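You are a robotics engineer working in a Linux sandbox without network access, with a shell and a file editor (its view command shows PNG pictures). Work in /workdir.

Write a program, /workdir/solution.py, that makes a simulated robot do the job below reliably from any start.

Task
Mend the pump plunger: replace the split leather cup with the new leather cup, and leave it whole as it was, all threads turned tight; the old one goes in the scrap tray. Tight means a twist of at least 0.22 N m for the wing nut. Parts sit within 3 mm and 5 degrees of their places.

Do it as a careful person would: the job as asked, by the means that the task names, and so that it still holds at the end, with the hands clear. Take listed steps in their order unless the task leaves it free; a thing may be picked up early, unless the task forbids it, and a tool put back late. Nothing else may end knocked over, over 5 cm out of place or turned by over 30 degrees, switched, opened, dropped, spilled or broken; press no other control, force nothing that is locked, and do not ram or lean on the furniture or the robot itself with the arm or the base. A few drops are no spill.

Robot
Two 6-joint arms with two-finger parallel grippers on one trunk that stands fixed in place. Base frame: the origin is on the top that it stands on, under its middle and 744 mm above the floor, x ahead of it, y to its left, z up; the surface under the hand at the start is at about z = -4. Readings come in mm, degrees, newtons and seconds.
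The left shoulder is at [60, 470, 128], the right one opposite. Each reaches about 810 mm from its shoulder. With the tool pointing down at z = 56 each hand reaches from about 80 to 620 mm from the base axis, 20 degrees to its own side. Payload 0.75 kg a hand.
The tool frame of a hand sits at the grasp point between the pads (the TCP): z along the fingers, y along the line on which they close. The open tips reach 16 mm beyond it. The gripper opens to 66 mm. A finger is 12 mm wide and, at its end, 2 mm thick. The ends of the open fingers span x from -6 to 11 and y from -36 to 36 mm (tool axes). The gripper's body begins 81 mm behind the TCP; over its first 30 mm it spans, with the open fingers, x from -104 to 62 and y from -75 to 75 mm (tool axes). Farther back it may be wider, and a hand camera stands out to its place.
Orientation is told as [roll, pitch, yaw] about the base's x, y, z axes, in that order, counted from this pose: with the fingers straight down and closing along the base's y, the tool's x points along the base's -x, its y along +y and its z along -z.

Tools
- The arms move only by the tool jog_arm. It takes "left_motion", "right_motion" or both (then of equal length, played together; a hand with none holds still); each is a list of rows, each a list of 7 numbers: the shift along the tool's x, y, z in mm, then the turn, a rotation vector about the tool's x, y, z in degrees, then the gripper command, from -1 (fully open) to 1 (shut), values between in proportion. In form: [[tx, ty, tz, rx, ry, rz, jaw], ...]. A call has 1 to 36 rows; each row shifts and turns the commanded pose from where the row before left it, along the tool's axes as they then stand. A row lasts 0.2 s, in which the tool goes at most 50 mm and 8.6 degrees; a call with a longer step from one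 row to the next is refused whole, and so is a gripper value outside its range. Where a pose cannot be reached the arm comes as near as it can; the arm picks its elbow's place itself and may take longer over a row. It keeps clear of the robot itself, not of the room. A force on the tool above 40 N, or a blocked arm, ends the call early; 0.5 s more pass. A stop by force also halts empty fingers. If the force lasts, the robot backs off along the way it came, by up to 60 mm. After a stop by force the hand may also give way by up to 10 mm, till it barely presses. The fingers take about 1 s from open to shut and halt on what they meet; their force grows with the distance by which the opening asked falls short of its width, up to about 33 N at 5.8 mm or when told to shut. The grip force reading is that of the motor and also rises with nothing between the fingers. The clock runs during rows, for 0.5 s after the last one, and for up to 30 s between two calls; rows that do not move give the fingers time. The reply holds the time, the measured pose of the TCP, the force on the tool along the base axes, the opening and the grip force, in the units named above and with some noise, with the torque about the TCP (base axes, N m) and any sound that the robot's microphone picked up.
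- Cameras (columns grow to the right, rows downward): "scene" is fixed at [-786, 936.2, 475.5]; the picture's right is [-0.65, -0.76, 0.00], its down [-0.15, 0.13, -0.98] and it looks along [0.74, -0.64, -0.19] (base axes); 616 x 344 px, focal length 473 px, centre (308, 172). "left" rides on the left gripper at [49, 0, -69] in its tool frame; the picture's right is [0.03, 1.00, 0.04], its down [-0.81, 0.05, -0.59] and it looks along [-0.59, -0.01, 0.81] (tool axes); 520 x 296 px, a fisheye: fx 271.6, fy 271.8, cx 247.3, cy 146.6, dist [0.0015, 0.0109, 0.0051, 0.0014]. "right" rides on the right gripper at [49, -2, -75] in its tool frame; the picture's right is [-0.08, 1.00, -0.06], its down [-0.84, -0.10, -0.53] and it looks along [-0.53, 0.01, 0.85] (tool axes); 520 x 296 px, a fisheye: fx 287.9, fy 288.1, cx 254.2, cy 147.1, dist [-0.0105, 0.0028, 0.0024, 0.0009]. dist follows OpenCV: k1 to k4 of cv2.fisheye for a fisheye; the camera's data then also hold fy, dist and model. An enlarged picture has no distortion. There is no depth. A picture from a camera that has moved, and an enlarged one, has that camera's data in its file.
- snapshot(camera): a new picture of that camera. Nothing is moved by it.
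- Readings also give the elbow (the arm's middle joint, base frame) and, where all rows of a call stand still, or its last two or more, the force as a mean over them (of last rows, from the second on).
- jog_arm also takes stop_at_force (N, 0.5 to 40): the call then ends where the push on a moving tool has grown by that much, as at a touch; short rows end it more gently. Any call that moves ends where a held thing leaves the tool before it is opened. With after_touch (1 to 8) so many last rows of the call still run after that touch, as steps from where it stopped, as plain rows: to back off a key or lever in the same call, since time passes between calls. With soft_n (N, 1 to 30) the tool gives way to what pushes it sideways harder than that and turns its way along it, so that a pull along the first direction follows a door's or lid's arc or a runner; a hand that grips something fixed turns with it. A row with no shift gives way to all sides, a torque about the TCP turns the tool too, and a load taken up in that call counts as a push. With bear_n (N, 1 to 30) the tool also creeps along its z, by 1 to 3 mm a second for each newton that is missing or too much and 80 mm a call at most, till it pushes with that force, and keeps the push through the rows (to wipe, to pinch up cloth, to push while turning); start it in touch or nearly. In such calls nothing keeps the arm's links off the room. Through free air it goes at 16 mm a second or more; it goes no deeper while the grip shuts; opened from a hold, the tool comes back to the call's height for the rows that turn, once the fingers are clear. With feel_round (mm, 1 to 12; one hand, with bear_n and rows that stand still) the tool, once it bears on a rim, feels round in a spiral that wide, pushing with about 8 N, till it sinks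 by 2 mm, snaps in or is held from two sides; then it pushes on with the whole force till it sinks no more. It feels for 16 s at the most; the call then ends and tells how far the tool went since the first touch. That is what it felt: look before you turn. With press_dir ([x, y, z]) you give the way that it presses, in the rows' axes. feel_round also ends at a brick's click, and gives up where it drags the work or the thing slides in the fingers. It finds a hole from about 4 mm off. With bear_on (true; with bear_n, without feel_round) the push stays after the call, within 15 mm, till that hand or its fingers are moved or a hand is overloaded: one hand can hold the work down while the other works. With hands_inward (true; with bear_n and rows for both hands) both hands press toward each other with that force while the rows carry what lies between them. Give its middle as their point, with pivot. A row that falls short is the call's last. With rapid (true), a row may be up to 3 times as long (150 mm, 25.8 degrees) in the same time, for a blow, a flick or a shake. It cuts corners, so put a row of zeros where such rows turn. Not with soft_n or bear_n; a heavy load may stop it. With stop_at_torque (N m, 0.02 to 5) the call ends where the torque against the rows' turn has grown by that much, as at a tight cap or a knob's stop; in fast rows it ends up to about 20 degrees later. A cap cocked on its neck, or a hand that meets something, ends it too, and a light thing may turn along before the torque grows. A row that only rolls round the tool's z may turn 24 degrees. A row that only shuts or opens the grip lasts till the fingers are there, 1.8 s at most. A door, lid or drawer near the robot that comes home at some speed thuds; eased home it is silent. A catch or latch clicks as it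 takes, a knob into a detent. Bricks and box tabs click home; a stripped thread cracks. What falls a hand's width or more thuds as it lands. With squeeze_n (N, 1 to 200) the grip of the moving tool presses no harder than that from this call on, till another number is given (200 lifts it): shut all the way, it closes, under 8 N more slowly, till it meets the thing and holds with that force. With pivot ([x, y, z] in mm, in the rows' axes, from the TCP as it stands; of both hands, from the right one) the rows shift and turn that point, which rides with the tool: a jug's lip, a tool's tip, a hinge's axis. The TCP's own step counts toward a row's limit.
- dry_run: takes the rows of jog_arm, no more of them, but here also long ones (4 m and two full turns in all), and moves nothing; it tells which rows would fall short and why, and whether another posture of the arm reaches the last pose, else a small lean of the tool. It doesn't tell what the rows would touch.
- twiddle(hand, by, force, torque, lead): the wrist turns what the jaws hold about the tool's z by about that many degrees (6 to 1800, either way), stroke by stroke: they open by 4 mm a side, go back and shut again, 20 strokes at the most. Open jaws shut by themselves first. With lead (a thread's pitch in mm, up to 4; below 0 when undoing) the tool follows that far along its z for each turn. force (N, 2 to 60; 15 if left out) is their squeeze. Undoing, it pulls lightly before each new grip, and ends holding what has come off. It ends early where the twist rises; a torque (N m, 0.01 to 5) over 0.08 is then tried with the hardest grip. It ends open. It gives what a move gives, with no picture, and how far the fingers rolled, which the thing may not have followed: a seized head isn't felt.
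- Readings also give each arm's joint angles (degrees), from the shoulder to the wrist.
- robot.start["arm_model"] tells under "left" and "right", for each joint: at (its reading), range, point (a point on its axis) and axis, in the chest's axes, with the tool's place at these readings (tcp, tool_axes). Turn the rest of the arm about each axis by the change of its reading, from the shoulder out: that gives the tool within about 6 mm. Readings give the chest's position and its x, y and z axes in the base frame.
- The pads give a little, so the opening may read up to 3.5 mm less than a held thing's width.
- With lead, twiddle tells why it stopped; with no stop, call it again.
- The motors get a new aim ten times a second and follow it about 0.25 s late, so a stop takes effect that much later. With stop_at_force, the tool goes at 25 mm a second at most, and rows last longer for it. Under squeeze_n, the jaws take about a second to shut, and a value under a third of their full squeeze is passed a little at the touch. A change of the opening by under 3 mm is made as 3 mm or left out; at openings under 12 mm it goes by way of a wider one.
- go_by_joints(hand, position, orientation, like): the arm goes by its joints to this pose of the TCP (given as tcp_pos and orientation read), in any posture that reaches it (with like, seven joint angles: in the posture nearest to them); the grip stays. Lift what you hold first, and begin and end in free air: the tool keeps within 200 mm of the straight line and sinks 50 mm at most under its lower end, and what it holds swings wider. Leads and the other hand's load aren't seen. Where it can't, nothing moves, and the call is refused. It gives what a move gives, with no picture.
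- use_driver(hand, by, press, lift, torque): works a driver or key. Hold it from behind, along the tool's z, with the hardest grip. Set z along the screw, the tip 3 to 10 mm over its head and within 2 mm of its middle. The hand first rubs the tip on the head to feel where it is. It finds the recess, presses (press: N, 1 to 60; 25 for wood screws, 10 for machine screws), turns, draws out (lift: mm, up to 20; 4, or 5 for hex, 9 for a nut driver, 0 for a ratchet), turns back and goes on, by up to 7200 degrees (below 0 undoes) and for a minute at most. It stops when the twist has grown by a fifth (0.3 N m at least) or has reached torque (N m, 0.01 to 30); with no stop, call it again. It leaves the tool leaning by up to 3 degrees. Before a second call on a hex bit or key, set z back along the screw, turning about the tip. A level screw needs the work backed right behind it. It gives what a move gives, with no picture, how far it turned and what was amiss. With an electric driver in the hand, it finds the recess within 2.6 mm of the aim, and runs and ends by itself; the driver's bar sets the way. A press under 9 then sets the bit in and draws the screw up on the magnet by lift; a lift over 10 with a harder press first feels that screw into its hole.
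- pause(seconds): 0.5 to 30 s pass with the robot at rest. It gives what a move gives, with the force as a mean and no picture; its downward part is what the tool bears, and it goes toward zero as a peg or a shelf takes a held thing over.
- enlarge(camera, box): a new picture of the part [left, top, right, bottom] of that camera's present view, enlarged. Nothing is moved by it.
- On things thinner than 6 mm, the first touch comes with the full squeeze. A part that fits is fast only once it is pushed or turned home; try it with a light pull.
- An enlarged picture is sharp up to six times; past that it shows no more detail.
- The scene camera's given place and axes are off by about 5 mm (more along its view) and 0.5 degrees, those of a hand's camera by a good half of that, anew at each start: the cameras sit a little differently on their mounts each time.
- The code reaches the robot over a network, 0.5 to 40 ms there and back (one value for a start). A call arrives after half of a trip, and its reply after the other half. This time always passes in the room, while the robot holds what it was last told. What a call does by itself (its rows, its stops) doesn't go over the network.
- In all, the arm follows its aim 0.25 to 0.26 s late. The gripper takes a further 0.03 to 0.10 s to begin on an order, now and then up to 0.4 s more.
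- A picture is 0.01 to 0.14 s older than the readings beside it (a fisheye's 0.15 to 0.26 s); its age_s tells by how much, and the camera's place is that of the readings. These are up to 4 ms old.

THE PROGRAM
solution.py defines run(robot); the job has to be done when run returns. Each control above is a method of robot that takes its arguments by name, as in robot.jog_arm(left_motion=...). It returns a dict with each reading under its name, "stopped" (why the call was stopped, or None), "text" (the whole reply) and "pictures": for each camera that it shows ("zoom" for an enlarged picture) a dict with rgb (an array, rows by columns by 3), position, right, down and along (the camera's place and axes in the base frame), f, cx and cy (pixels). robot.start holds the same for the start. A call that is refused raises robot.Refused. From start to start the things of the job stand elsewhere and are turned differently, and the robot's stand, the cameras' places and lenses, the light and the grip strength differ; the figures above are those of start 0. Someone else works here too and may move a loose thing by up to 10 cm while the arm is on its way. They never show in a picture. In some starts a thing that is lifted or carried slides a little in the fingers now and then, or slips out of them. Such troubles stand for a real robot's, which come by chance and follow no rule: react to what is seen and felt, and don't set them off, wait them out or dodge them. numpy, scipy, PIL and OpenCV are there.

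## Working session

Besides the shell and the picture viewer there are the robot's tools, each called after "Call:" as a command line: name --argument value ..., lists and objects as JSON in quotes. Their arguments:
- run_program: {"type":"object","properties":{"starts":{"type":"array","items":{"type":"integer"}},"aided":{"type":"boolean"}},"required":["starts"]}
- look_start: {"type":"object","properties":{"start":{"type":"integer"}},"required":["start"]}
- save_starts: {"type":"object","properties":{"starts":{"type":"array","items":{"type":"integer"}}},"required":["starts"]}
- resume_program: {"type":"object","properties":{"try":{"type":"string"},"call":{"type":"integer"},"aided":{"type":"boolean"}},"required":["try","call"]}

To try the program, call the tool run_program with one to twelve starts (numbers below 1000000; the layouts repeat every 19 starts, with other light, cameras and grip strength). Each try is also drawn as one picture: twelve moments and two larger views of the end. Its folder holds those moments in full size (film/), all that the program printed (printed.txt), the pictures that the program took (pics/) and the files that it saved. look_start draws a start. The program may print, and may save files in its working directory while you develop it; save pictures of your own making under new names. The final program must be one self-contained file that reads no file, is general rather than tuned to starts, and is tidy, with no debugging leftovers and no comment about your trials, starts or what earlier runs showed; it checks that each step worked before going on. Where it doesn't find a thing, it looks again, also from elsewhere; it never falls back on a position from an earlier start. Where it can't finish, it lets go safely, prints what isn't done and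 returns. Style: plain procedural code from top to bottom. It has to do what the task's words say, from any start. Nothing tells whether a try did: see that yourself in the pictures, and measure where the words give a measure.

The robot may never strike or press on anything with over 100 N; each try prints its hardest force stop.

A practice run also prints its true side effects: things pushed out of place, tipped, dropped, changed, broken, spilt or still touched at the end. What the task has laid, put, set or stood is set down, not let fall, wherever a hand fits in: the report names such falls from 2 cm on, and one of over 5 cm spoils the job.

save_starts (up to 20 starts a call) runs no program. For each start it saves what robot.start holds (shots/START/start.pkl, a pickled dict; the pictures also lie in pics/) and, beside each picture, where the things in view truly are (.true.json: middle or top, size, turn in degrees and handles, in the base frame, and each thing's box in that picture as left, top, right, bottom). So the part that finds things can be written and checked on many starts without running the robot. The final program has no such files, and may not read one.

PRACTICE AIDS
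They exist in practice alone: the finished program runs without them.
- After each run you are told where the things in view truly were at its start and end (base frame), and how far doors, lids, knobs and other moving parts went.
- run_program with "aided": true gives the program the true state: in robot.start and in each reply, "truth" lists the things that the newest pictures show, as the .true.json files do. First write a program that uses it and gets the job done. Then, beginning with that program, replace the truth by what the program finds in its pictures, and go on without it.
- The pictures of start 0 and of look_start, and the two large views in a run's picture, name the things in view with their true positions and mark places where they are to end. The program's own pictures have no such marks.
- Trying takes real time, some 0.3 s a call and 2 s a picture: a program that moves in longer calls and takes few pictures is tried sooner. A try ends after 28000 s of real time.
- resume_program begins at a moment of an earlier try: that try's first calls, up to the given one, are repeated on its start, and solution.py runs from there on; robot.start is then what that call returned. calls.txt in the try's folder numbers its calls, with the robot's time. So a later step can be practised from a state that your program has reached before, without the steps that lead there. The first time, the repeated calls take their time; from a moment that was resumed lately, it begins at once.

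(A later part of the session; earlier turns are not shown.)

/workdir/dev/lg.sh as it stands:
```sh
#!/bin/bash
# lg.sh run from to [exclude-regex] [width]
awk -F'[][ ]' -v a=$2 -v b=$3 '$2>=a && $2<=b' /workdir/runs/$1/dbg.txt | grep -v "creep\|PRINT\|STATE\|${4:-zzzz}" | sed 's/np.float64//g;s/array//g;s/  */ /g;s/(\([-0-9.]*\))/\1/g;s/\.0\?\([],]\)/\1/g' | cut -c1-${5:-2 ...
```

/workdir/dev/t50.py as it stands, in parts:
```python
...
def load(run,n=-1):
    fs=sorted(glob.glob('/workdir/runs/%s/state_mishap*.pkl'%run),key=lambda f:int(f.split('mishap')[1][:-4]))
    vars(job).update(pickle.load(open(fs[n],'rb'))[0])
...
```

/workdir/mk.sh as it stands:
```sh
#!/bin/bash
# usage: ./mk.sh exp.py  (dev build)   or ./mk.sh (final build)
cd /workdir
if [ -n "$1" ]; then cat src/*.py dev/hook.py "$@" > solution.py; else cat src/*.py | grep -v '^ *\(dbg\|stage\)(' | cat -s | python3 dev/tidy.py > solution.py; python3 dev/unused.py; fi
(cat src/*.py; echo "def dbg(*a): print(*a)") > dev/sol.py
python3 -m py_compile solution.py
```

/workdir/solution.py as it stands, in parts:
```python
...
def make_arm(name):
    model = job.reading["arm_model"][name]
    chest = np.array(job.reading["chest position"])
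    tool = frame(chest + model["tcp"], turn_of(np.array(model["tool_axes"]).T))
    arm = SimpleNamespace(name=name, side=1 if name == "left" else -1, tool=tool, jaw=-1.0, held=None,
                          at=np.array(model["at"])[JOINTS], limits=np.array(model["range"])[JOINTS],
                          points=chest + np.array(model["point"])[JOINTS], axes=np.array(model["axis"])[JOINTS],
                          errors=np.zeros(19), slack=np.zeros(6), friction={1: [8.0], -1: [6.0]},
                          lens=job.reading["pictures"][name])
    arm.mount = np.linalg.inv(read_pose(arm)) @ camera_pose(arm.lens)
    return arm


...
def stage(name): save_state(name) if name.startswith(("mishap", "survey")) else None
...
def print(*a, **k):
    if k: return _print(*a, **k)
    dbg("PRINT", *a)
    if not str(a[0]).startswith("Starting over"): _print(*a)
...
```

Call:
run_program --starts '[183,184,185,186,187,188,189,190,191,192,193,194]' --aided true

```text
start 183: the program ran to its end; ended at 1795 s after 1388 calls; force stops 0; side effects: pl split was dropped, not set down; picture: runs/057_start183/film.png
truly, at the start (base frame, mm): leather cup middle [261.0, 8.0, 97.0], turned -95.0 degrees; brass spacer middle [261.0, 8.0, 115.0], turned -95.0 degrees; leather cup middle [304.0, 105.0, 5.0], turned 139.0 degrees; brass follower middle [261.0, 8.0, 137.0], turned -95.0 degrees; steel collar middle [261.0, 8.0, 150.0], turned -95.0 degrees; wing nut middle [261.0, 8.0, 169.0], turned 100.0 degrees; split leather cup middle [261.0, 8.0, 120.0], turned -95.0 degrees; scrap top [158.0, -144.0, 0.0], turned -112.0 degrees; scrap tray middle [158.0, -144.0, 8.0], turned -112.0 degrees; plunger leaflet middle [533.0, 79.0, 133.0], turned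 -91.0 degrees
truly, at the end (base frame, mm): leather cup middle [261.0, 8.0, 97.0], turned -95.0 degrees; brass spacer middle [261.0, 8.0, 115.0], turned -95.0 degrees; leather cup middle [261.0, 7.0, 120.0], turned -4.0 degrees; brass follower middle [261.0, 8.0, 137.0], turned -148.0 degrees; steel collar middle [261.0, 8.0, 150.0], turned -96.0 degrees; wing nut middle [261.0, 8.0, 167.0], turned 37.0 degrees; split leather cup middle [161.0, -146.0, 8.0], turned 40.0 degrees; scrap top [158.0, -144.0, 0.0], turned -112.0 degrees; scrap tray middle [158.0, -144.0, 8.0], turned -112.0 degrees

start 184: the program ran to its end; ended at 1645 s after 1304 calls; force stops 0; side effects: pl split was dropped, not set down; picture: runs/057_start184/film.png
truly, at the start (base frame, mm): leather cup middle [120.0, 89.0, 85.0], turned -93.0 degrees; leather cup middle [18.0, 181.0, 4.0], turned -17.0 degrees; brass follower middle [120.0, 89.0, 121.0], turned -93.0 degrees; steel collar middle [120.0, 89.0, 132.0], turned -93.0 degrees; wing nut middle [120.0, 89.0, 147.0], turned -93.0 degrees; split leather cup middle [120.0, 89.0, 106.0], turned -93.0 degrees; scrap top [164.0, -215.0, 0.0], turned -104.0 degrees; plunger leaflet middle [320.0, 88.0, 121.0], turned -82.0 degrees; shed mug middle [540.0, -540.0, 48.0], turned 11.0 degrees; scrap tray middle [164.0, -215.0, 8.0], turned -104.0 degrees
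truly, at the end (base frame, mm): leather cup middle [120.0, 89.0, 85.0], turned -93.0 degrees; brass spacer middle [120.0, 89.0, 101.0], turned -93.0 degrees; leather cup middle [120.0, 89.0, 106.0], turned -24.0 degrees; brass follower middle [120.0, 89.0, 121.0], turned -91.0 degrees; steel collar middle [120.0, 89.0, 132.0], turned -83.0 degrees; wing nut middle [120.0, 89.0, 147.0], turned 47.0 degrees; split leather cup middle [165.0, -215.0, 7.0], turned 81.0 degrees; scrap top [165.0, -215.0, 0.0], turned -104.0 degrees; scrap tray middle [165.0, -215.0, 8.0], turned -104.0 degrees; plunger leaflet middle [320.0, 88.0, 121.0], turned -82.0 degrees; shed mug middle [540.0, -540.0, 48.0], turned 11.0 degrees

start 185: the program ran to its end; ended at 2783 s after 2162 calls; force stops 0; side effects: pl collar on the floor; pl split was dropped, not set down; picture: runs/057_start185/film.png
truly, at the start (base frame, mm): leather cup middle [261.0, 42.0, 85.0], turned -90.0 degrees; leather cup middle [311.0, 125.0, 3.0], turned -17.0 degrees; brass follower middle [261.0, 42.0, 120.0], turned -90.0 degrees; steel collar middle [261.0, 42.0, 132.0], turned -90.0 degrees; wing nut middle [261.0, 42.0, 148.0], turned -12.0 degrees; split leather cup middle [261.0, 42.0, 105.0], turned -90.0 degrees; scrap top [127.0, -130.0, -1.0], turned -118.0 degrees; plunger leaflet middle [502.0, -79.0, 127.0], turned -87.0 degrees; scrap tray middle [127.0, -130.0, 7.0], turned -118.0 degrees
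truly, at the end (base frame, mm): leather cup middle [261.0, 41.0, 85.0], turned -90.0 degrees; brass spacer middle [261.0, 41.0, 101.0], turned -90.0 degrees; leather cup middle [261.0, 41.0, 105.0], turned 142.0 degrees; brass follower middle [260.0, 41.0, 120.0], turned -92.0 degrees; steel collar middle [488.0, -689.0, -741.0], turned 141.0 degrees; wing nut middle [186.0, 165.0, 6.0], turned -15.0 degrees; split leather cup middle [127.0, -129.0, 6.0], turned -113.0 degrees; scrap top [129.0, -127.0, -1.0], turned -118.0 degrees; scrap tray middle [129.0, -127.0, 7.0], turned -118.0 degrees
Giving up: the collar does not get to the rod. Not done: build up the plunger with the new cup; turn the wing nut tight.

start 186: the program ran to its end; ended at 1659 s after 1289 calls; force stops 0; side effects: none; picture: runs/057_start186/film.png
truly, at the start (base frame, mm): leather cup middle [108.0, -71.0, 93.0], turned 89.0 degrees; leather cup middle [9.0, -146.0, 4.0], turned 107.0 degrees; brass follower middle [108.0, -71.0, 131.0], turned 89.0 degrees; steel collar middle [108.0, -71.0, 144.0], turned 89.0 degrees; wing nut middle [108.0, -71.0, 160.0], turned 89.0 degrees; split leather cup middle [108.0, -71.0, 115.0], turned 89.0 degrees; scrap top [193.0, 135.0, 1.0], turned 100.0 degrees
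truly, at the end (base frame, mm): leather cup middle [108.0, -71.0, 93.0], turned 89.0 degrees; leather cup middle [108.0, -72.0, 115.0], turned -35.0 degrees; brass follower middle [108.0, -71.0, 131.0], turned 88.0 degrees; steel collar middle [108.0, -71.0, 144.0], turned 87.0 degrees; wing nut middle [108.0, -71.0, 160.0], turned 52.0 degrees; split leather cup middle [191.0, 138.0, 9.0], turned 97.0 degrees; scrap top [193.0, 135.0, 1.0], turned 100.0 degrees; scrap tray middle [193.0, 135.0, 9.0], turned 100.0 degrees

start 187: the program ran to its end; ended at 1761 s after 1500 calls; force stops 0; side effects: pl split was dropped, not set down; picture: runs/057_start187/film.png
truly, at the start (base frame, mm): leather cup middle [142.0, 113.0, 3.0], turned -90.0 degrees; leather cup middle [244.0, 147.0, 107.0], turned -91.0 degrees; brass follower middle [244.0, 147.0, 122.0], turned -91.0 degrees; steel collar middle [244.0, 147.0, 134.0], turned -91.0 degrees; wing nut middle [244.0, 147.0, 151.0], turned -14.0 degrees; split leather cup middle [244.0, 147.0, 86.0], turned -91.0 degrees; scrap top [211.0, -141.0, -1.0], turned -80.0 degrees; plunger leaflet middle [505.0, 12.0, 132.0], turned -103.0 degrees
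truly, at the end (base frame, mm): leather cup middle [243.0, 147.0, 86.0], turned 11.0 degrees; brass spacer middle [244.0, 147.0, 102.0], turned -91.0 degrees; leather cup middle [243.0, 147.0, 107.0], turned 103.0 degrees; brass follower middle [244.0, 147.0, 122.0], turned -91.0 degrees; steel collar middle [244.0, 147.0, 134.0], turned 179.0 degrees; wing nut middle [244.0, 147.0, 149.0], turned -126.0 degrees; split leather cup middle [210.0, -141.0, 7.0], turned 110.0 degrees; scrap top [211.0, -141.0, -1.0], turned -80.0 degrees; scrap tray middle [211.0, -141.0, 7.0], turned -80.0 degrees

start 188: the program ran to its end; ended at 1936 s after 1498 calls; force stops 0; side effects: pl split was dropped, not set down; picture: runs/057_start188/film.png
truly, at the start (base frame, mm): leather cup middle [246.0, 51.0, 93.0], turned -86.0 degrees; brass spacer middle [246.0, 51.0, 111.0], turned -86.0 degrees; leather cup middle [170.0, 154.0, 5.0], turned 145.0 degrees; brass follower middle [246.0, 51.0, 132.0], turned -86.0 degrees; steel collar middle [246.0, 51.0, 144.0], turned -86.0 degrees; wing nut middle [246.0, 51.0, 161.0], turned -158.0 degrees; split leather cup middle [246.0, 51.0, 116.0], turned -86.0 degrees; scrap top [302.0, -110.0, 1.0], turned -111.0 degrees; scrap tray middle [302.0, -110.0, 9.0], turned -111.0 degrees; plunger leaflet middle [491.0, -23.0, 127.0], turned -87.0 degrees
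truly, at the end (base frame, mm): leather cup middle [246.0, 51.0, 93.0], turned -86.0 degrees; brass spacer middle [246.0, 51.0, 110.0], turned -86.0 degrees; leather cup middle [246.0, 52.0, 115.0], turned 169.0 degrees; brass follower middle [246.0, 51.0, 131.0], turned -87.0 degrees; steel collar middle [246.0, 51.0, 144.0], turned -87.0 degrees; wing nut middle [246.0, 51.0, 160.0], turned -140.0 degrees; split leather cup middle [300.0, -112.0, 9.0], turned 80.0 degrees; scrap top [302.0, -110.0, 1.0], turned -111.0 degrees; scrap tray middle [302.0, -110.0, 9.0], turned -111.0 degrees

start 189: the program ran to its end; ended at 1745 s after 1490 calls; force stops 0; side effects: pl split was dropped, not set down; picture: runs/057_start189/film.png
truly, at the start (base frame, mm): leather cup middle [317.0, 176.0, 8.0], turned 84.0 degrees; leather cup middle [266.0, 39.0, 124.0], turned -88.0 degrees; brass follower middle [266.0, 39.0, 141.0], turned -88.0 degrees; steel collar middle [266.0, 39.0, 155.0], turned -88.0 degrees; wing nut middle [266.0, 39.0, 172.0], turned -88.0 degrees; split leather cup middle [266.0, 39.0, 101.0], turned -88.0 degrees; scrap top [141.0, -131.0, 3.0], turned -114.0 degrees; plunger leaflet middle [538.0, -25.0, 138.0], turned -94.0 degrees; scrap tray middle [141.0, -131.0, 12.0], turned -114.0 degrees
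truly, at the end (base frame, mm): leather cup middle [266.0, 39.0, 101.0], turned 79.0 degrees; brass spacer middle [267.0, 38.0, 119.0], turned -92.0 degrees; leather cup middle [266.0, 39.0, 124.0], turned -88.0 degrees; brass follower middle [266.0, 39.0, 141.0], turned -90.0 degrees; steel collar middle [266.0, 39.0, 155.0], turned -33.0 degrees; wing nut middle [266.0, 39.0, 172.0], turned -4.0 degrees; split leather cup middle [143.0, -132.0, 12.0], turned 42.0 degrees; scrap top [141.0, -131.0, 3.0], turned -114.0 degrees; scrap tray middle [141.0, -131.0, 12.0], turned -114.0 degrees

start 190: the program ran to its end; ended at 1761 s after 1528 calls; force stops 0; side effects: pl split was dropped, not set down; picture: runs/057_start190/film.png
truly, at the start (base frame, mm): leather cup middle [121.0, 127.0, 4.0], turned -16.0 degrees; leather cup middle [207.0, -36.0, 113.0], turned -91.0 degrees; brass follower middle [207.0, -36.0, 129.0], turned -91.0 degrees; steel collar middle [207.0, -36.0, 141.0], turned -91.0 degrees; wing nut middle [207.0, -36.0, 157.0], turned 32.0 degrees; split leather cup middle [207.0, -36.0, 91.0], turned -91.0 degrees; scrap top [156.0, -165.0, 0.0], turned -71.0 degrees; plunger leaflet middle [489.0, -58.0, 124.0], turned -82.0 degrees; scrap tray middle [156.0, -165.0, 8.0], turned -71.0 degrees
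truly, at the end (base frame, mm): leather cup middle [207.0, -36.0, 91.0], turned -19.0 degrees; leather cup middle [207.0, -36.0, 113.0], turned -91.0 degrees; brass follower middle [207.0, -36.0, 128.0], turned -120.0 degrees; steel collar middle [206.0, -36.0, 141.0], turned -91.0 degrees; wing nut middle [207.0, -36.0, 157.0], turned -32.0 degrees; split leather cup middle [151.0, -166.0, 8.0], turned -39.0 degrees; scrap top [155.0, -165.0, 0.0], turned -72.0 degrees; scrap tray middle [155.0, -165.0, 8.0], turned -72.0 degrees

start 191: the program ran to its end; ended at 1976 s after 1647 calls; force stops 0; side effects: pl split was dropped, not set down; picture: runs/057_start191/film.png
truly, at the start (base frame, mm): leather cup middle [229.0, 146.0, 7.0], turned -176.0 degrees; brass spacer middle [222.0, -11.0, 109.0], turned -86.0 degrees; leather cup middle [222.0, -11.0, 114.0], turned -86.0 degrees; brass follower middle [222.0, -11.0, 129.0], turned -86.0 degrees; steel collar middle [222.0, -11.0, 141.0], turned -86.0 degrees; wing nut middle [222.0, -11.0, 158.0], turned -70.0 degrees; split leather cup middle [222.0, -11.0, 92.0], turned -86.0 degrees; scrap top [128.0, -164.0, 3.0], turned -95.0 degrees; plunger leaflet middle [463.0, 5.0, 132.0], turned -80.0 degrees; scrap tray middle [128.0, -164.0, 11.0], turned -95.0 degrees
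truly, at the end (base frame, mm): leather cup middle [222.0, -12.0, 92.0], turned 133.0 degrees; brass spacer middle [222.0, -11.0, 109.0], turned -82.0 degrees; leather cup middle [222.0, -12.0, 114.0], turned -87.0 degrees; brass follower middle [223.0, -11.0, 129.0], turned -86.0 degrees; steel collar middle [222.0, -11.0, 141.0], turned -51.0 degrees; wing nut middle [222.0, -11.0, 157.0], turned -96.0 degrees; split leather cup middle [130.0, -164.0, 11.0], turned -20.0 degrees; scrap top [128.0, -164.0, 3.0], turned -95.0 degrees; scrap tray middle [128.0, -164.0, 11.0], turned -95.0 degrees

start 192: the program ran to its end; ended at 1581 s after 1243 calls; force stops 0; side effects: pl split was dropped, not set down; picture: runs/057_start192/film.png
truly, at the start (base frame, mm): leather cup middle [273.0, 59.0, 88.0], turned -90.0 degrees; brass spacer middle [273.0, 59.0, 105.0], turned -90.0 degrees; leather cup middle [244.0, 164.0, -1.0], turned 86.0 degrees; brass follower middle [273.0, 59.0, 127.0], turned -90.0 degrees; steel collar middle [273.0, 59.0, 139.0], turned -90.0 degrees; wing nut middle [273.0, 59.0, 156.0], turned -90.0 degrees; split leather cup middle [273.0, 59.0, 110.0], turned -90.0 degrees; scrap top [338.0, -215.0, -5.0], turned -83.0 degrees; plunger leaflet middle [531.0, 182.0, 116.0], turned -73.0 degrees; scrap tray middle [338.0, -215.0, 3.0], turned -83.0 degrees
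truly, at the end (base frame, mm):

start 193: the program ran to its end; ended at 1546 s after 1204 calls; force stops 0; side effects: pl split was dropped, not set down; picture: runs/057_start193/film.png
truly, at the start (base frame, mm): leather cup middle [155.0, -121.0, 94.0], turned 97.0 degrees; leather cup middle [293.0, -157.0, 1.0], turned -160.0 degrees; brass follower middle [155.0, -121.0, 135.0], turned 97.0 degrees; steel collar middle [155.0, -121.0, 148.0], turned 97.0 degrees; wing nut middle [155.0, -121.0, 165.0], turned 97.0 degrees; split leather cup middle [155.0, -121.0, 118.0], turned 97.0 degrees; scrap top [257.0, 117.0, -4.0], turned 104.0 degrees
truly, at the end (base frame, mm):

start 194: the program ran to its end; ended at 1718 s after 1490 calls; force stops 0; side effects: none; picture: runs/057_start194/film.png
truly, at the start (base frame, mm): leather cup middle [263.0, 216.0, 7.0], turned 112.0 degrees; brass spacer middle [306.0, 42.0, 111.0], turned -95.0 degrees; leather cup middle [306.0, 42.0, 116.0], turned -95.0 degrees; brass follower middle [306.0, 42.0, 131.0], turned -95.0 degrees; steel collar middle [306.0, 42.0, 144.0], turned -95.0 degrees; wing nut middle [306.0, 42.0, 160.0], turned -95.0 degrees; split leather cup middle [306.0, 42.0, 94.0], turned -95.0 degrees; scrap top [253.0, -218.0, 3.0], turned -91.0 degrees; scrap tray middle [253.0, -218.0, 11.0], turned -91.0 degrees; plunger leaflet middle [574.0, 82.0, 129.0], turned -83.0 degrees
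truly, at the end (base frame, mm): leather cup middle [306.0, 42.0, 94.0], turned 97.0 degrees; leather cup middle [306.0, 41.0, 116.0], turned -105.0 degrees; brass follower middle [306.0, 42.0, 131.0], turned -94.0 degrees; steel collar middle [306.0, 41.0, 144.0], turned -94.0 degrees; wing nut middle [306.0, 42.0, 160.0], turned -81.0 degrees; split leather cup middle [253.0, -216.0, 11.0], turned -95.0 degrees; scrap top [253.0, -218.0, 3.0], turned -91.0 degrees; scrap tray middle [253.0, -218.0, 11.0], turned -91.0 degrees
```

```bash
cd /workdir && for s in 183 184 185 186 187 188 189 190 191 192 193 194; do echo "== $s"; grep "INJECT\|MISHAP\|drag" runs/057_start$s/dbg.txt | grep -v "injected" | sed 's/MISHAP //;s/ *\[ *[-0-9. ]*\]$//' | cut -c1-95 | head -8; done; dev/lg.sh 057_start185 900 1400 "ODD\|changed\|tilted\|scrap ways" 150 | grep -B3 -A6 "INJECT collar" | head -24
```

```text
== 183
[336 423] INJECT follower z 5 off 184
[486 620] INJECT split cup z 211 off 154
[678 910] INJECT split cup 0
[967 1294] follower rod stopped in row 10 (left hand): the held thing left the tool; the comman
== 184
[257 350] INJECT collar z 204 off 212
[548 696] INJECT split cup 0
[654 852] drag right 0 30
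[905 1166] INJECT follower z 203 off 2
== 185
[492 604] INJECT split cup z 19 off 154
[623 814] INJECT split cup -40
[733 974] drag right 15 300
[1103 1432] INJECT collar z 213 off 3
[1199 1540] collar rod the collar is nowhere to be seen
[1298 1672] collar rod the collar is not where it was
[1406 1806] collar rod the fingers do not get down to the collar
[1505 1932] collar rod the collar is not where it was
== 186
[251 348] INJECT wing nut z 207 off 144
[331 448] wing nut bench the wing nut is nowhere to be seen
[733 993] INJECT split cup 40
== 187
[352 427] INJECT follower z 30 off 152
[480 584] INJECT upper cup z 208 off 3
[795 952] INJECT split cup 0
== 188
[451 555] INJECT split cup -24
[564 708] drag right 0 30
[960 1160] wing nut rod the wing nut is not where it was
[1075 1338] INJECT wing nut z 204 off 149
[1191 1514] INJECT wing nut z 180 off 1
== 189
[261 359] INJECT collar z 56 off 153
[508 624] spacer bench stopped in row 1 (left hand): the held thing left the tool; the commande
[781 945] INJECT split cup 32
== 190
[304 386] INJECT follower z 151 off 0
[447 563] INJECT follower z 40 off 152
[733 870] INJECT split cup -40
== 191
[287 371] INJECT collar z 215 off 1
[593 698] INJECT spacer z 20 off 332
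[735 873] INJECT split cup 40
[943 1175] new cup rod the new cup is not where it was
== 192
[279 386] INJECT collar z 34 off 201
[523 677] INJECT split cup -12
[799 1035] INJECT follower z 197 off 15
== 193
[315 409] INJECT follower z 38 off 183
[398 510] follower bench the follower is nowhere to be seen
[577 755] INJECT split cup z 202 off 286
[904 1172] collar rod the collar is not where it was
== 194
[446 525] INJECT spacer z 223 off 236
[633 754] INJECT split cup z 68 off 143
[986 1162] upper cup rod the upper cup is not where it was
[1087 1415] seen [256.94 206.2 -5.91] 0.81
[1098 1423] hold collar [ 0.97 -0.14 18.6 ] 0.81 was [ 1.26 0. 19.04] tilt 0 gap 24.5 25.3
[1100 1425] hold collar [ 1.07 0.12 18.36] 0.76 was [ 0.97 -0.14 18.6 ] tilt 0 gap 24.5 25.3
[1103 1432] INJECT collar z 213 off 3
[1105 1435] MISHAP collar rod injected
[1199 1540] look_for collar [(([237, 93, 12]), 69, 0.38), (([287, 89, 0]), 67, 0.37), (([328, 138, 5]), 69, 0.13), (([ 136, -147, 3]), 57, 0.38), (([2
[1199 1540] MISHAP collar rod the collar is nowhere to be seen
[1289 1644] look_for collar [(([219, 73, 1]), 78, 0.48), (([284, 90, 0]), 83, 0.39), (([297, 123, 5]), 82, 0.18), (([ 133, -150, 3]), 61, 0.36), (([26
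[1291 1661] pick_up collar left [211.25 72.79 -0.34] [-28.4] -0.3965582179623412 24
[1298 1672] seen [211.8 76.79 6.76] 0.21
```

```bash
cd /workdir && ./mk.sh && cp solution.py bak/solution_058.py && grep -c "dbg\|stage(\|Spy\|open(" solution.py; diff bak/solution_052.py solution.py | grep -c '^[<>]'; awk 'length>130{print FILENAME": "FNR": "length}' solution.py | wc -l
```

```text
unused top: []
attrs never read: set()
1564 lines; longest 150 ; over 130: 12
0
85
12
```

Call:
run_program --starts '[195,196,197,198,199,200,201,202,203,204,205,206]' --aided false

```text
start 195: the program ran to its end; ended at 1034 s after 863 calls; force stops 0; side effects: none; picture: runs/058_start195/film.png
truly, at the start (base frame, mm): leather cup middle [139.0, -55.0, 92.0], turned 84.0 degrees; leather cup middle [259.0, -151.0, 4.0], turned -12.0 degrees; brass follower middle [139.0, -55.0, 130.0], turned 84.0 degrees; steel collar middle [139.0, -55.0, 143.0], turned 84.0 degrees; wing nut middle [139.0, -55.0, 159.0], turned 84.0 degrees; split leather cup middle [139.0, -55.0, 114.0], turned 84.0 degrees; scrap top [291.0, 93.0, 0.0], turned 63.0 degrees
truly, at the end (base frame, mm): leather cup middle [139.0, -55.0, 92.0], turned 84.0 degrees; leather cup middle [139.0, -55.0, 114.0], turned 8.0 degrees; brass follower middle [139.0, -55.0, 130.0], turned 83.0 degrees; steel collar middle [139.0, -55.0, 143.0], turned 83.0 degrees; wing nut middle [139.0, -55.0, 159.0], turned -99.0 degrees; split leather cup middle [290.0, 96.0, 8.0], turned 94.0 degrees; scrap top [291.0, 93.0, 0.0], turned 63.0 degrees; scrap tray middle [291.0, 93.0, 8.0], turned 63.0 degrees

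start 196: the program ran to its end; ended at 1398 s after 1167 calls; force stops 0; side effects: none; picture: runs/058_start196/film.png
truly, at the start (base frame, mm): leather cup middle [167.0, -2.0, 88.0], turned 85.0 degrees; brass spacer middle [167.0, -2.0, 105.0], turned 85.0 degrees; leather cup middle [215.0, -165.0, 3.0], turned 67.0 degrees; brass follower middle [167.0, -2.0, 125.0], turned 85.0 degrees; steel collar middle [167.0, -2.0, 137.0], turned 85.0 degrees; wing nut middle [167.0, -2.0, 156.0], turned 176.0 degrees; split leather cup middle [167.0, -2.0, 110.0], turned 85.0 degrees; scrap top [160.0, 170.0, -1.0], turned 62.0 degrees; scrap tray middle [160.0, 170.0, 8.0], turned 62.0 degrees
truly, at the end (base frame, mm): leather cup middle [167.0, -2.0, 88.0], turned 84.0 degrees; leather cup middle [167.0, -3.0, 110.0], turned 81.0 degrees; brass follower middle [167.0, -2.0, 125.0], turned 80.0 degrees; steel collar middle [167.0, -3.0, 137.0], turned 111.0 degrees; wing nut middle [167.0, -2.0, 153.0], turned -173.0 degrees; split leather cup middle [157.0, 172.0, 7.0], turned 67.0 degrees; scrap top [160.0, 170.0, -1.0], turned 62.0 degrees; scrap tray middle [160.0, 170.0, 8.0], turned 62.0 degrees
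Starting over: stopped in row 1 (right hand): the held thing left the tool; the commanded pose is now the measured one
Starting over: the collar is not where it was

start 197: the program ran to its end; ended at 1032 s after 858 calls; force stops 0; side effects: none; picture: runs/058_start197/film.png
truly, at the start (base frame, mm): leather cup middle [295.0, 12.0, 92.0], turned -88.0 degrees; leather cup middle [356.0, 128.0, 5.0], turned -139.0 degrees; brass follower middle [295.0, 12.0, 129.0], turned -88.0 degrees; steel collar middle [295.0, 12.0, 141.0], turned -88.0 degrees; wing nut middle [295.0, 12.0, 159.0], turned -53.0 degrees; split leather cup middle [295.0, 12.0, 113.0], turned -88.0 degrees; scrap top [251.0, -158.0, 2.0], turned -89.0 degrees; scrap tray middle [251.0, -158.0, 11.0], turned -89.0 degrees; plunger leaflet middle [575.0, 48.0, 123.0], turned -84.0 degrees
truly, at the end (base frame, mm): leather cup middle [295.0, 12.0, 92.0], turned -88.0 degrees; leather cup middle [295.0, 12.0, 113.0], turned 127.0 degrees; brass follower middle [295.0, 12.0, 129.0], turned -89.0 degrees; steel collar middle [294.0, 11.0, 141.0], turned -90.0 degrees; wing nut middle [295.0, 12.0, 156.0], turned -23.0 degrees; split leather cup middle [250.0, -158.0, 10.0], turned -173.0 degrees; scrap top [251.0, -158.0, 2.0], turned -89.0 degrees; scrap tray middle [251.0, -158.0, 11.0], turned -89.0 degrees

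start 198: the program ran to its end; ended at 1615 s after 1415 calls; force stops 0; side effects: none; picture: runs/058_start198/film.png
truly, at the start (base frame, mm): leather cup middle [286.0, 231.0, 2.0], turned -9.0 degrees; leather cup middle [276.0, 25.0, 105.0], turned -88.0 degrees; brass follower middle [276.0, 25.0, 120.0], turned -88.0 degrees; steel collar middle [276.0, 25.0, 132.0], turned -88.0 degrees; wing nut middle [276.0, 25.0, 147.0], turned 128.0 degrees; split leather cup middle [276.0, 25.0, 84.0], turned -88.0 degrees; scrap top [253.0, -235.0, -1.0], turned -106.0 degrees; scrap tray middle [253.0, -235.0, 9.0], turned -106.0 degrees; plunger leaflet middle [556.0, 55.0, 127.0], turned -80.0 degrees
truly, at the end (base frame, mm): leather cup middle [276.0, 26.0, 84.0], turned -28.0 degrees; leather cup middle [275.0, 26.0, 105.0], turned 48.0 degrees; brass follower middle [275.0, 25.0, 120.0], turned -89.0 degrees; steel collar middle [276.0, 25.0, 131.0], turned -73.0 degrees; wing nut middle [276.0, 25.0, 146.0], turned -44.0 degrees; split leather cup middle [252.0, -231.0, 7.0], turned 44.0 degrees; scrap top [252.0, -230.0, -1.0], turned -106.0 degrees; scrap tray middle [252.0, -230.0, 9.0], turned -106.0 degrees
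Starting over: the spacer is not where it was

start 199: the program ran to its end; ended at 1009 s after 858 calls; force stops 0; side effects: none; picture: runs/058_start199/film.png
truly, at the start (base frame, mm): leather cup middle [218.0, 75.0, 86.0], turned -89.0 degrees; leather cup middle [244.0, 192.0, -2.0], turned 93.0 degrees; brass follower middle [218.0, 75.0, 124.0], turned -89.0 degrees; steel collar middle [218.0, 75.0, 137.0], turned -89.0 degrees; wing nut middle [218.0, 75.0, 153.0], turned -11.0 degrees; split leather cup middle [218.0, 75.0, 108.0], turned -89.0 degrees; scrap top [158.0, -166.0, -6.0], turned -54.0 degrees; plunger leaflet middle [509.0, 213.0, 129.0], turned -98.0 degrees
truly, at the end (base frame, mm): leather cup middle [218.0, 74.0, 86.0], turned -89.0 degrees; brass spacer middle [218.0, 74.0, 103.0], turned -89.0 degrees; leather cup middle [217.0, 75.0, 108.0], turned -36.0 degrees; brass follower middle [218.0, 75.0, 124.0], turned -90.0 degrees; steel collar middle [217.0, 74.0, 137.0], turned -91.0 degrees; wing nut middle [218.0, 75.0, 153.0], turned 20.0 degrees; split leather cup middle [160.0, -170.0, 2.0], turned -51.0 degrees; scrap top [162.0, -169.0, -6.0], turned -54.0 degrees; plunger leaflet middle [509.0, 213.0, 129.0], turned -98.0 degrees; scrap tray middle [162.0, -169.0, 2.0], turned -54.0 degrees

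start 200: the program ran to its end; ended at 1593 s after 1377 calls; force stops 0; side effects: none; picture: runs/058_start200/film.png
truly, at the start (base frame, mm): leather cup middle [270.0, 193.0, 0.0], turned 141.0 degrees; leather cup middle [180.0, 42.0, 103.0], turned -83.0 degrees; brass follower middle [180.0, 42.0, 118.0], turned -83.0 degrees; steel collar middle [180.0, 42.0, 130.0], turned -83.0 degrees; wing nut middle [180.0, 42.0, 146.0], turned 46.0 degrees; split leather cup middle [180.0, 42.0, 83.0], turned -83.0 degrees; scrap top [96.0, -214.0, -4.0], turned -118.0 degrees; plunger leaflet middle [443.0, 103.0, 122.0], turned -86.0 degrees; scrap tray middle [96.0, -214.0, 5.0], turned -118.0 degrees
truly, at the end (base frame, mm): leather cup middle [179.0, 43.0, 83.0], turned 112.0 degrees; brass spacer middle [180.0, 42.0, 99.0], turned -78.0 degrees; leather cup middle [180.0, 43.0, 103.0], turned 114.0 degrees; brass follower middle [180.0, 42.0, 118.0], turned -67.0 degrees; steel collar middle [180.0, 43.0, 130.0], turned -76.0 degrees; wing nut middle [180.0, 42.0, 145.0], turned 118.0 degrees; split leather cup middle [96.0, -217.0, 4.0], turned 159.0 degrees; scrap top [96.0, -214.0, -4.0], turned -118.0 degrees; scrap tray middle [96.0, -214.0, 5.0], turned -118.0 degrees; plunger leaflet middle [443.0, 103.0, 122.0], turned -86.0 degrees
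Starting over: stopped in row 1 (left hand): the held thing left the tool; the commanded pose is now the measured one
Starting over: the upper cup is not where it was

start 201: the program ran to its end; ended at 1291 s after 1178 calls; force stops 0; side effects: none; picture: runs/058_start201/film.png
truly, at the start (base frame, mm): leather cup middle [183.0, 56.0, 3.0], turned 49.0 degrees; leather cup middle [265.0, 163.0, 120.0], turned -84.0 degrees; brass follower middle [265.0, 163.0, 137.0], turned -84.0 degrees; steel collar middle [265.0, 163.0, 150.0], turned -84.0 degrees; wing nut middle [265.0, 163.0, 169.0], turned -77.0 degrees; split leather cup middle [265.0, 163.0, 97.0], turned -84.0 degrees; scrap top [313.0, -134.0, -2.0], turned -60.0 degrees; plunger leaflet middle [554.0, 250.0, 134.0], turned -99.0 degrees
truly, at the end (base frame, mm): leather cup middle [265.0, 163.0, 97.0], turned -23.0 degrees; brass spacer middle [266.0, 163.0, 115.0], turned -85.0 degrees; leather cup middle [265.0, 163.0, 120.0], turned -82.0 degrees; brass follower middle [265.0, 163.0, 137.0], turned -86.0 degrees; steel collar middle [265.0, 163.0, 150.0], turned -86.0 degrees; wing nut middle [265.0, 163.0, 167.0], turned 116.0 degrees; split leather cup middle [312.0, -136.0, 7.0], turned -146.0 degrees; scrap top [313.0, -134.0, -2.0], turned -60.0 degrees; plunger leaflet middle [554.0, 250.0, 134.0], turned -99.0 degrees; scrap tray middle [313.0, -134.0, 7.0], turned -60.0 degrees

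start 202: the program ran to its end; ended at 1035 s after 902 calls; force stops 0; side effects: none; picture: runs/058_start202/film.png
truly, at the start (base frame, mm): leather cup middle [261.0, 8.0, 97.0], turned -95.0 degrees; leather cup middle [304.0, 105.0, 5.0], turned 139.0 degrees; brass follower middle [261.0, 8.0, 137.0], turned -95.0 degrees; steel collar middle [261.0, 8.0, 150.0], turned -95.0 degrees; wing nut middle [261.0, 8.0, 169.0], turned 100.0 degrees; split leather cup middle [261.0, 8.0, 120.0], turned -95.0 degrees; scrap top [158.0, -144.0, 0.0], turned -112.0 degrees; scrap tray middle [158.0, -144.0, 8.0], turned -112.0 degrees; plunger leaflet middle [533.0, 78.0, 133.0], turned -91.0 degrees
truly, at the end (base frame, mm): leather cup middle [261.0, 8.0, 97.0], turned -95.0 degrees; leather cup middle [262.0, 7.0, 120.0], turned 13.0 degrees; brass follower middle [261.0, 7.0, 137.0], turned -95.0 degrees; steel collar middle [261.0, 8.0, 150.0], turned -95.0 degrees; wing nut middle [261.0, 8.0, 167.0], turned 37.0 degrees; split leather cup middle [158.0, -145.0, 8.0], turned 91.0 degrees; scrap top [158.0, -144.0, 0.0], turned -112.0 degrees; scrap tray middle [158.0, -144.0, 8.0], turned -112.0 degrees

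start 203: the program ran to its end; ended at 1722 s after 1338 calls; force stops 0; side effects: none; picture: runs/058_start203/film.png
truly, at the start (base frame, mm): leather cup middle [120.0, 89.0, 85.0], turned -93.0 degrees; leather cup middle [18.0, 181.0, 4.0], turned -17.0 degrees; brass follower middle [120.0, 89.0, 121.0], turned -93.0 degrees; steel collar middle [120.0, 89.0, 132.0], turned -93.0 degrees; wing nut middle [120.0, 89.0, 147.0], turned -93.0 degrees; split leather cup middle [120.0, 89.0, 106.0], turned -93.0 degrees; scrap top [164.0, -215.0, 0.0], turned -104.0 degrees; shed mug middle [540.0, -540.0, 48.0], turned 11.0 degrees; plunger leaflet middle [320.0, 88.0, 121.0], turned -82.0 degrees; scrap tray middle [164.0, -215.0, 8.0], turned -104.0 degrees
truly, at the end (base frame, mm): leather cup middle [120.0, 89.0, 85.0], turned -93.0 degrees; brass spacer middle [120.0, 89.0, 101.0], turned -93.0 degrees; leather cup middle [120.0, 89.0, 106.0], turned -99.0 degrees; brass follower middle [120.0, 89.0, 121.0], turned -93.0 degrees; steel collar middle [120.0, 88.0, 132.0], turned -88.0 degrees; wing nut middle [120.0, 89.0, 147.0], turned 63.0 degrees; split leather cup middle [165.0, -216.0, 7.0], turned 72.0 degrees; scrap top [164.0, -215.0, 0.0], turned -104.0 degrees; scrap tray middle [164.0, -215.0, 8.0], turned -104.0 degrees; plunger leaflet middle [320.0, 88.0, 121.0], turned -82.0 degrees; shed mug middle [540.0, -540.0, 48.0], turned 11.0 degrees
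Starting over: stopped in row 7 (left hand): the held thing left the tool; the commanded pose is now the measured one
Starting over: the split cup is not where it was

start 204: the program ran to its end; ended at 1377 s after 1131 calls; force stops 0; side effects: none; picture: runs/058_start204/film.png
truly, at the start (base frame, mm): leather cup middle [261.0, 42.0, 85.0], turned -90.0 degrees; leather cup middle [311.0, 125.0, 3.0], turned -17.0 degrees; brass follower middle [261.0, 42.0, 120.0], turned -90.0 degrees; steel collar middle [261.0, 42.0, 132.0], turned -90.0 degrees; wing nut middle [261.0, 42.0, 148.0], turned -12.0 degrees; split leather cup middle [261.0, 42.0, 105.0], turned -90.0 degrees; scrap top [127.0, -130.0, -1.0], turned -118.0 degrees; plunger leaflet middle [502.0, -79.0, 127.0], turned -87.0 degrees; scrap tray middle [127.0, -130.0, 7.0], turned -118.0 degrees
truly, at the end (base frame, mm): leather cup middle [260.0, 41.0, 85.0], turned -90.0 degrees; leather cup middle [261.0, 42.0, 105.0], turned -23.0 degrees; brass follower middle [261.0, 41.0, 120.0], turned -95.0 degrees; steel collar middle [261.0, 42.0, 132.0], turned -95.0 degrees; wing nut middle [261.0, 42.0, 147.0], turned -82.0 degrees; split leather cup middle [128.0, -132.0, 6.0], turned 75.0 degrees; scrap top [127.0, -130.0, -1.0], turned -118.0 degrees; scrap tray middle [127.0, -130.0, 7.0], turned -118.0 degrees
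Starting over: stopped in row 1 (left hand): the held thing left the tool; the commanded pose is now the measured one

start 205: the program ran to its end; ended at 1215 s after 991 calls; force stops 0; side effects: none; picture: runs/058_start205/film.png
truly, at the start (base frame, mm): leather cup middle [108.0, -71.0, 93.0], turned 89.0 degrees; leather cup middle [9.0, -146.0, 4.0], turned 107.0 degrees; brass follower middle [108.0, -71.0, 131.0], turned 89.0 degrees; steel collar middle [108.0, -71.0, 144.0], turned 89.0 degrees; wing nut middle [108.0, -71.0, 160.0], turned 89.0 degrees; split leather cup middle [108.0, -71.0, 115.0], turned 89.0 degrees; scrap top [193.0, 135.0, 1.0], turned 100.0 degrees
truly, at the end (base frame, mm): leather cup middle [108.0, -71.0, 93.0], turned 89.0 degrees; leather cup middle [108.0, -72.0, 115.0], turned -35.0 degrees; brass follower middle [108.0, -71.0, 131.0], turned 169.0 degrees; steel collar middle [108.0, -72.0, 144.0], turned 84.0 degrees; wing nut middle [108.0, -71.0, 160.0], turned -152.0 degrees; split leather cup middle [193.0, 138.0, 9.0], turned 125.0 degrees; scrap top [194.0, 139.0, 1.0], turned 100.0 degrees; scrap tray middle [194.0, 139.0, 9.0], turned 100.0 degrees
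Starting over: the follower is not where it was

start 206: the program ran to its end; ended at 1429 s after 1287 calls; force stops 0; side effects: none; picture: runs/058_start206/film.png
truly, at the start (base frame, mm): leather cup middle [142.0, 113.0, 3.0], turned -90.0 degrees; leather cup middle [244.0, 147.0, 107.0], turned -91.0 degrees; brass follower middle [244.0, 147.0, 122.0], turned -91.0 degrees; steel collar middle [244.0, 147.0, 134.0], turned -91.0 degrees; wing nut middle [244.0, 147.0, 151.0], turned -14.0 degrees; split leather cup middle [244.0, 147.0, 86.0], turned -91.0 degrees; scrap top [211.0, -141.0, -1.0], turned -80.0 degrees; plunger leaflet middle [505.0, 12.0, 132.0], turned -103.0 degrees
truly, at the end (base frame, mm): leather cup middle [243.0, 148.0, 86.0], turned -1.0 degrees; brass spacer middle [244.0, 147.0, 102.0], turned -91.0 degrees; leather cup middle [243.0, 147.0, 107.0], turned -85.0 degrees; brass follower middle [243.0, 147.0, 122.0], turned -91.0 degrees; steel collar middle [243.0, 147.0, 134.0], turned -91.0 degrees; wing nut middle [244.0, 147.0, 149.0], turned -141.0 degrees; split leather cup middle [208.0, -142.0, 7.0], turned -133.0 degrees; scrap top [211.0, -141.0, -1.0], turned -80.0 degrees; scrap tray middle [211.0, -141.0, 7.0], turned -80.0 degrees
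Starting over: stopped in row 1 (left hand): the held thing left the tool; the commanded pose is now the measured one
```

```bash
cd /workdir && cmp solution.py runs/058_start206/solution.py && echo same && ls runs/058_start195/film | tail -4 && tar czf bak/src_058.tgz src dev/*.py && python3 - <<'E'
import cv2, json, glob, numpy as np
P={195:(139,-55),196:(167,-2),197:(295,12),198:(276,25),199:(218,75),200:(180,42),201:(265,163),202:(261,8),203:(120,89),204:(261,42),205:(108,-71),206:(244,147)}
T=[]
for s,(x,y) in P.items():
    f='runs/058_start%d'%s; c=json.load(open(f+'/pics/000_scene.json'))
    F=[cv2.imread(p) for p in sorted(glob.glob(f+'/film/*'))[:12]]
    d=np.array([x,y,115.])-c['position']; z=d@c['along']; k=F[0].shape[1]/616
    u,v=k*(c['cx']+c['f']*(d@c['right'])/z),k*(c['cy']+c['f']*(d@c['down'])/z)
    pair=[cv2.resize(cv2.getRectSubPix(im,(int(34*k),int(56*k)),(u,v)),(170,280),interpolation=cv2.INTER_CUBIC) for im in (F[0],F[-1])]
    im=np.hstack(pair); cv2.putText(im,'%d start | end'%s,(4,14),0,.5,(255,0,0),1); T.append(im)
cv2.imwrite('pics/end058.png',np.vstack([np.hstack(T[i:i+4]) for i in (0,4,8)])); print(F[0].shape)
E
```

```text
same
08_636s.png
09_783s.png
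10_916s.png
11_1034s.png
(400, 640, 3)
```

View /workdir/pics/end058.png

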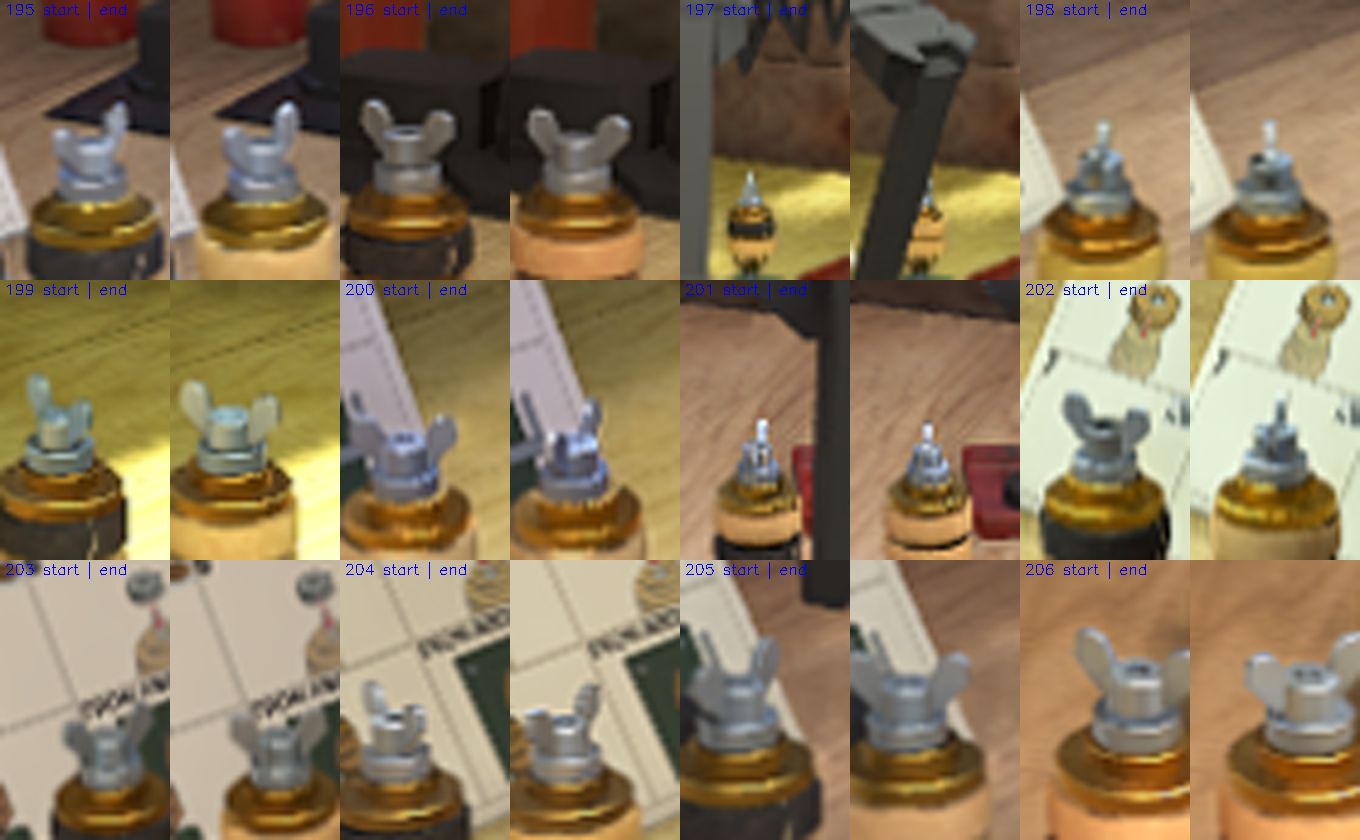

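View /workdir/runs/058_start198/film.png

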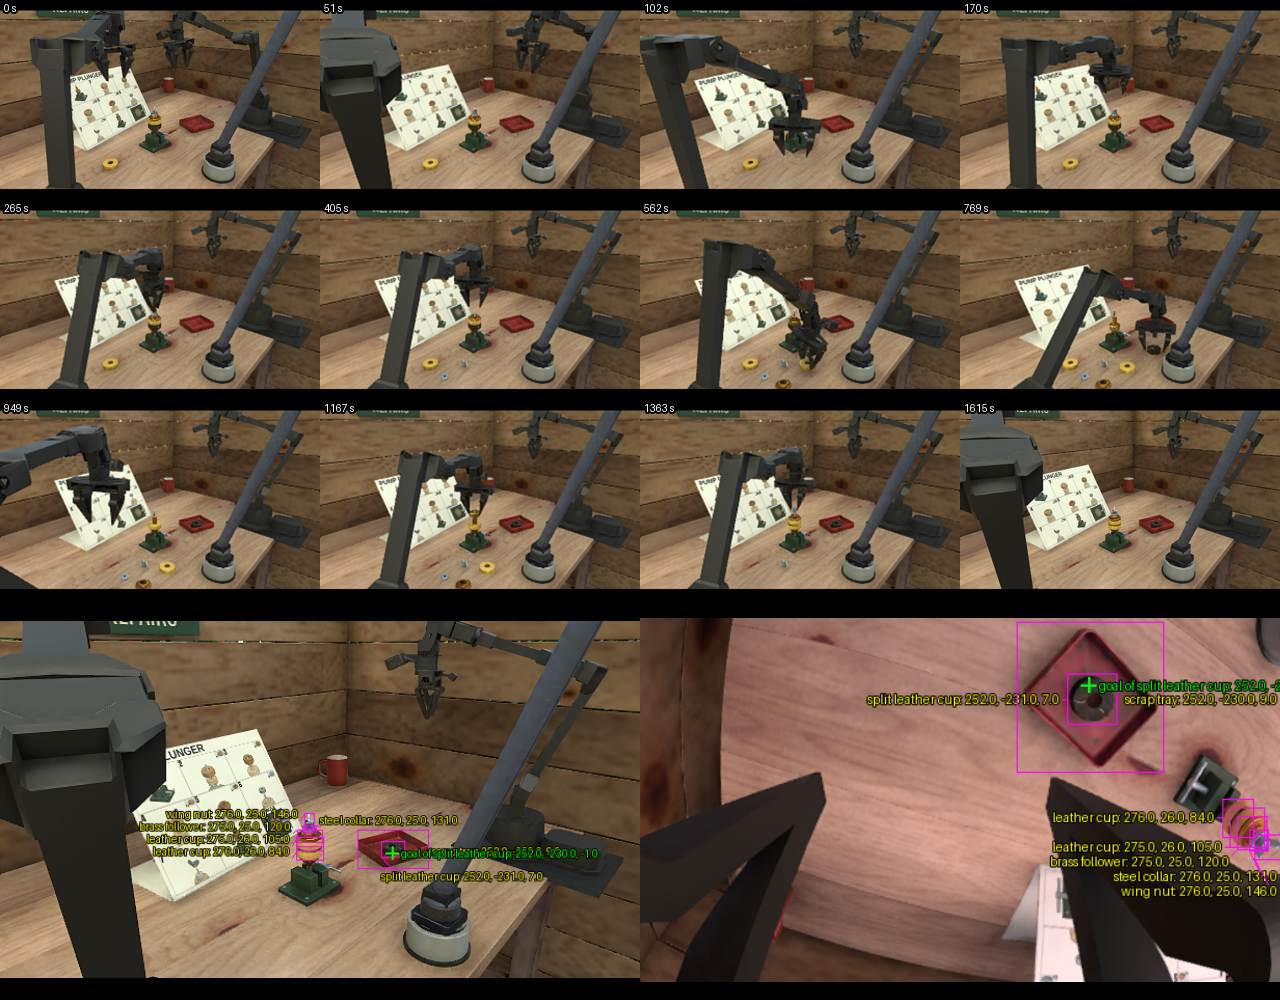

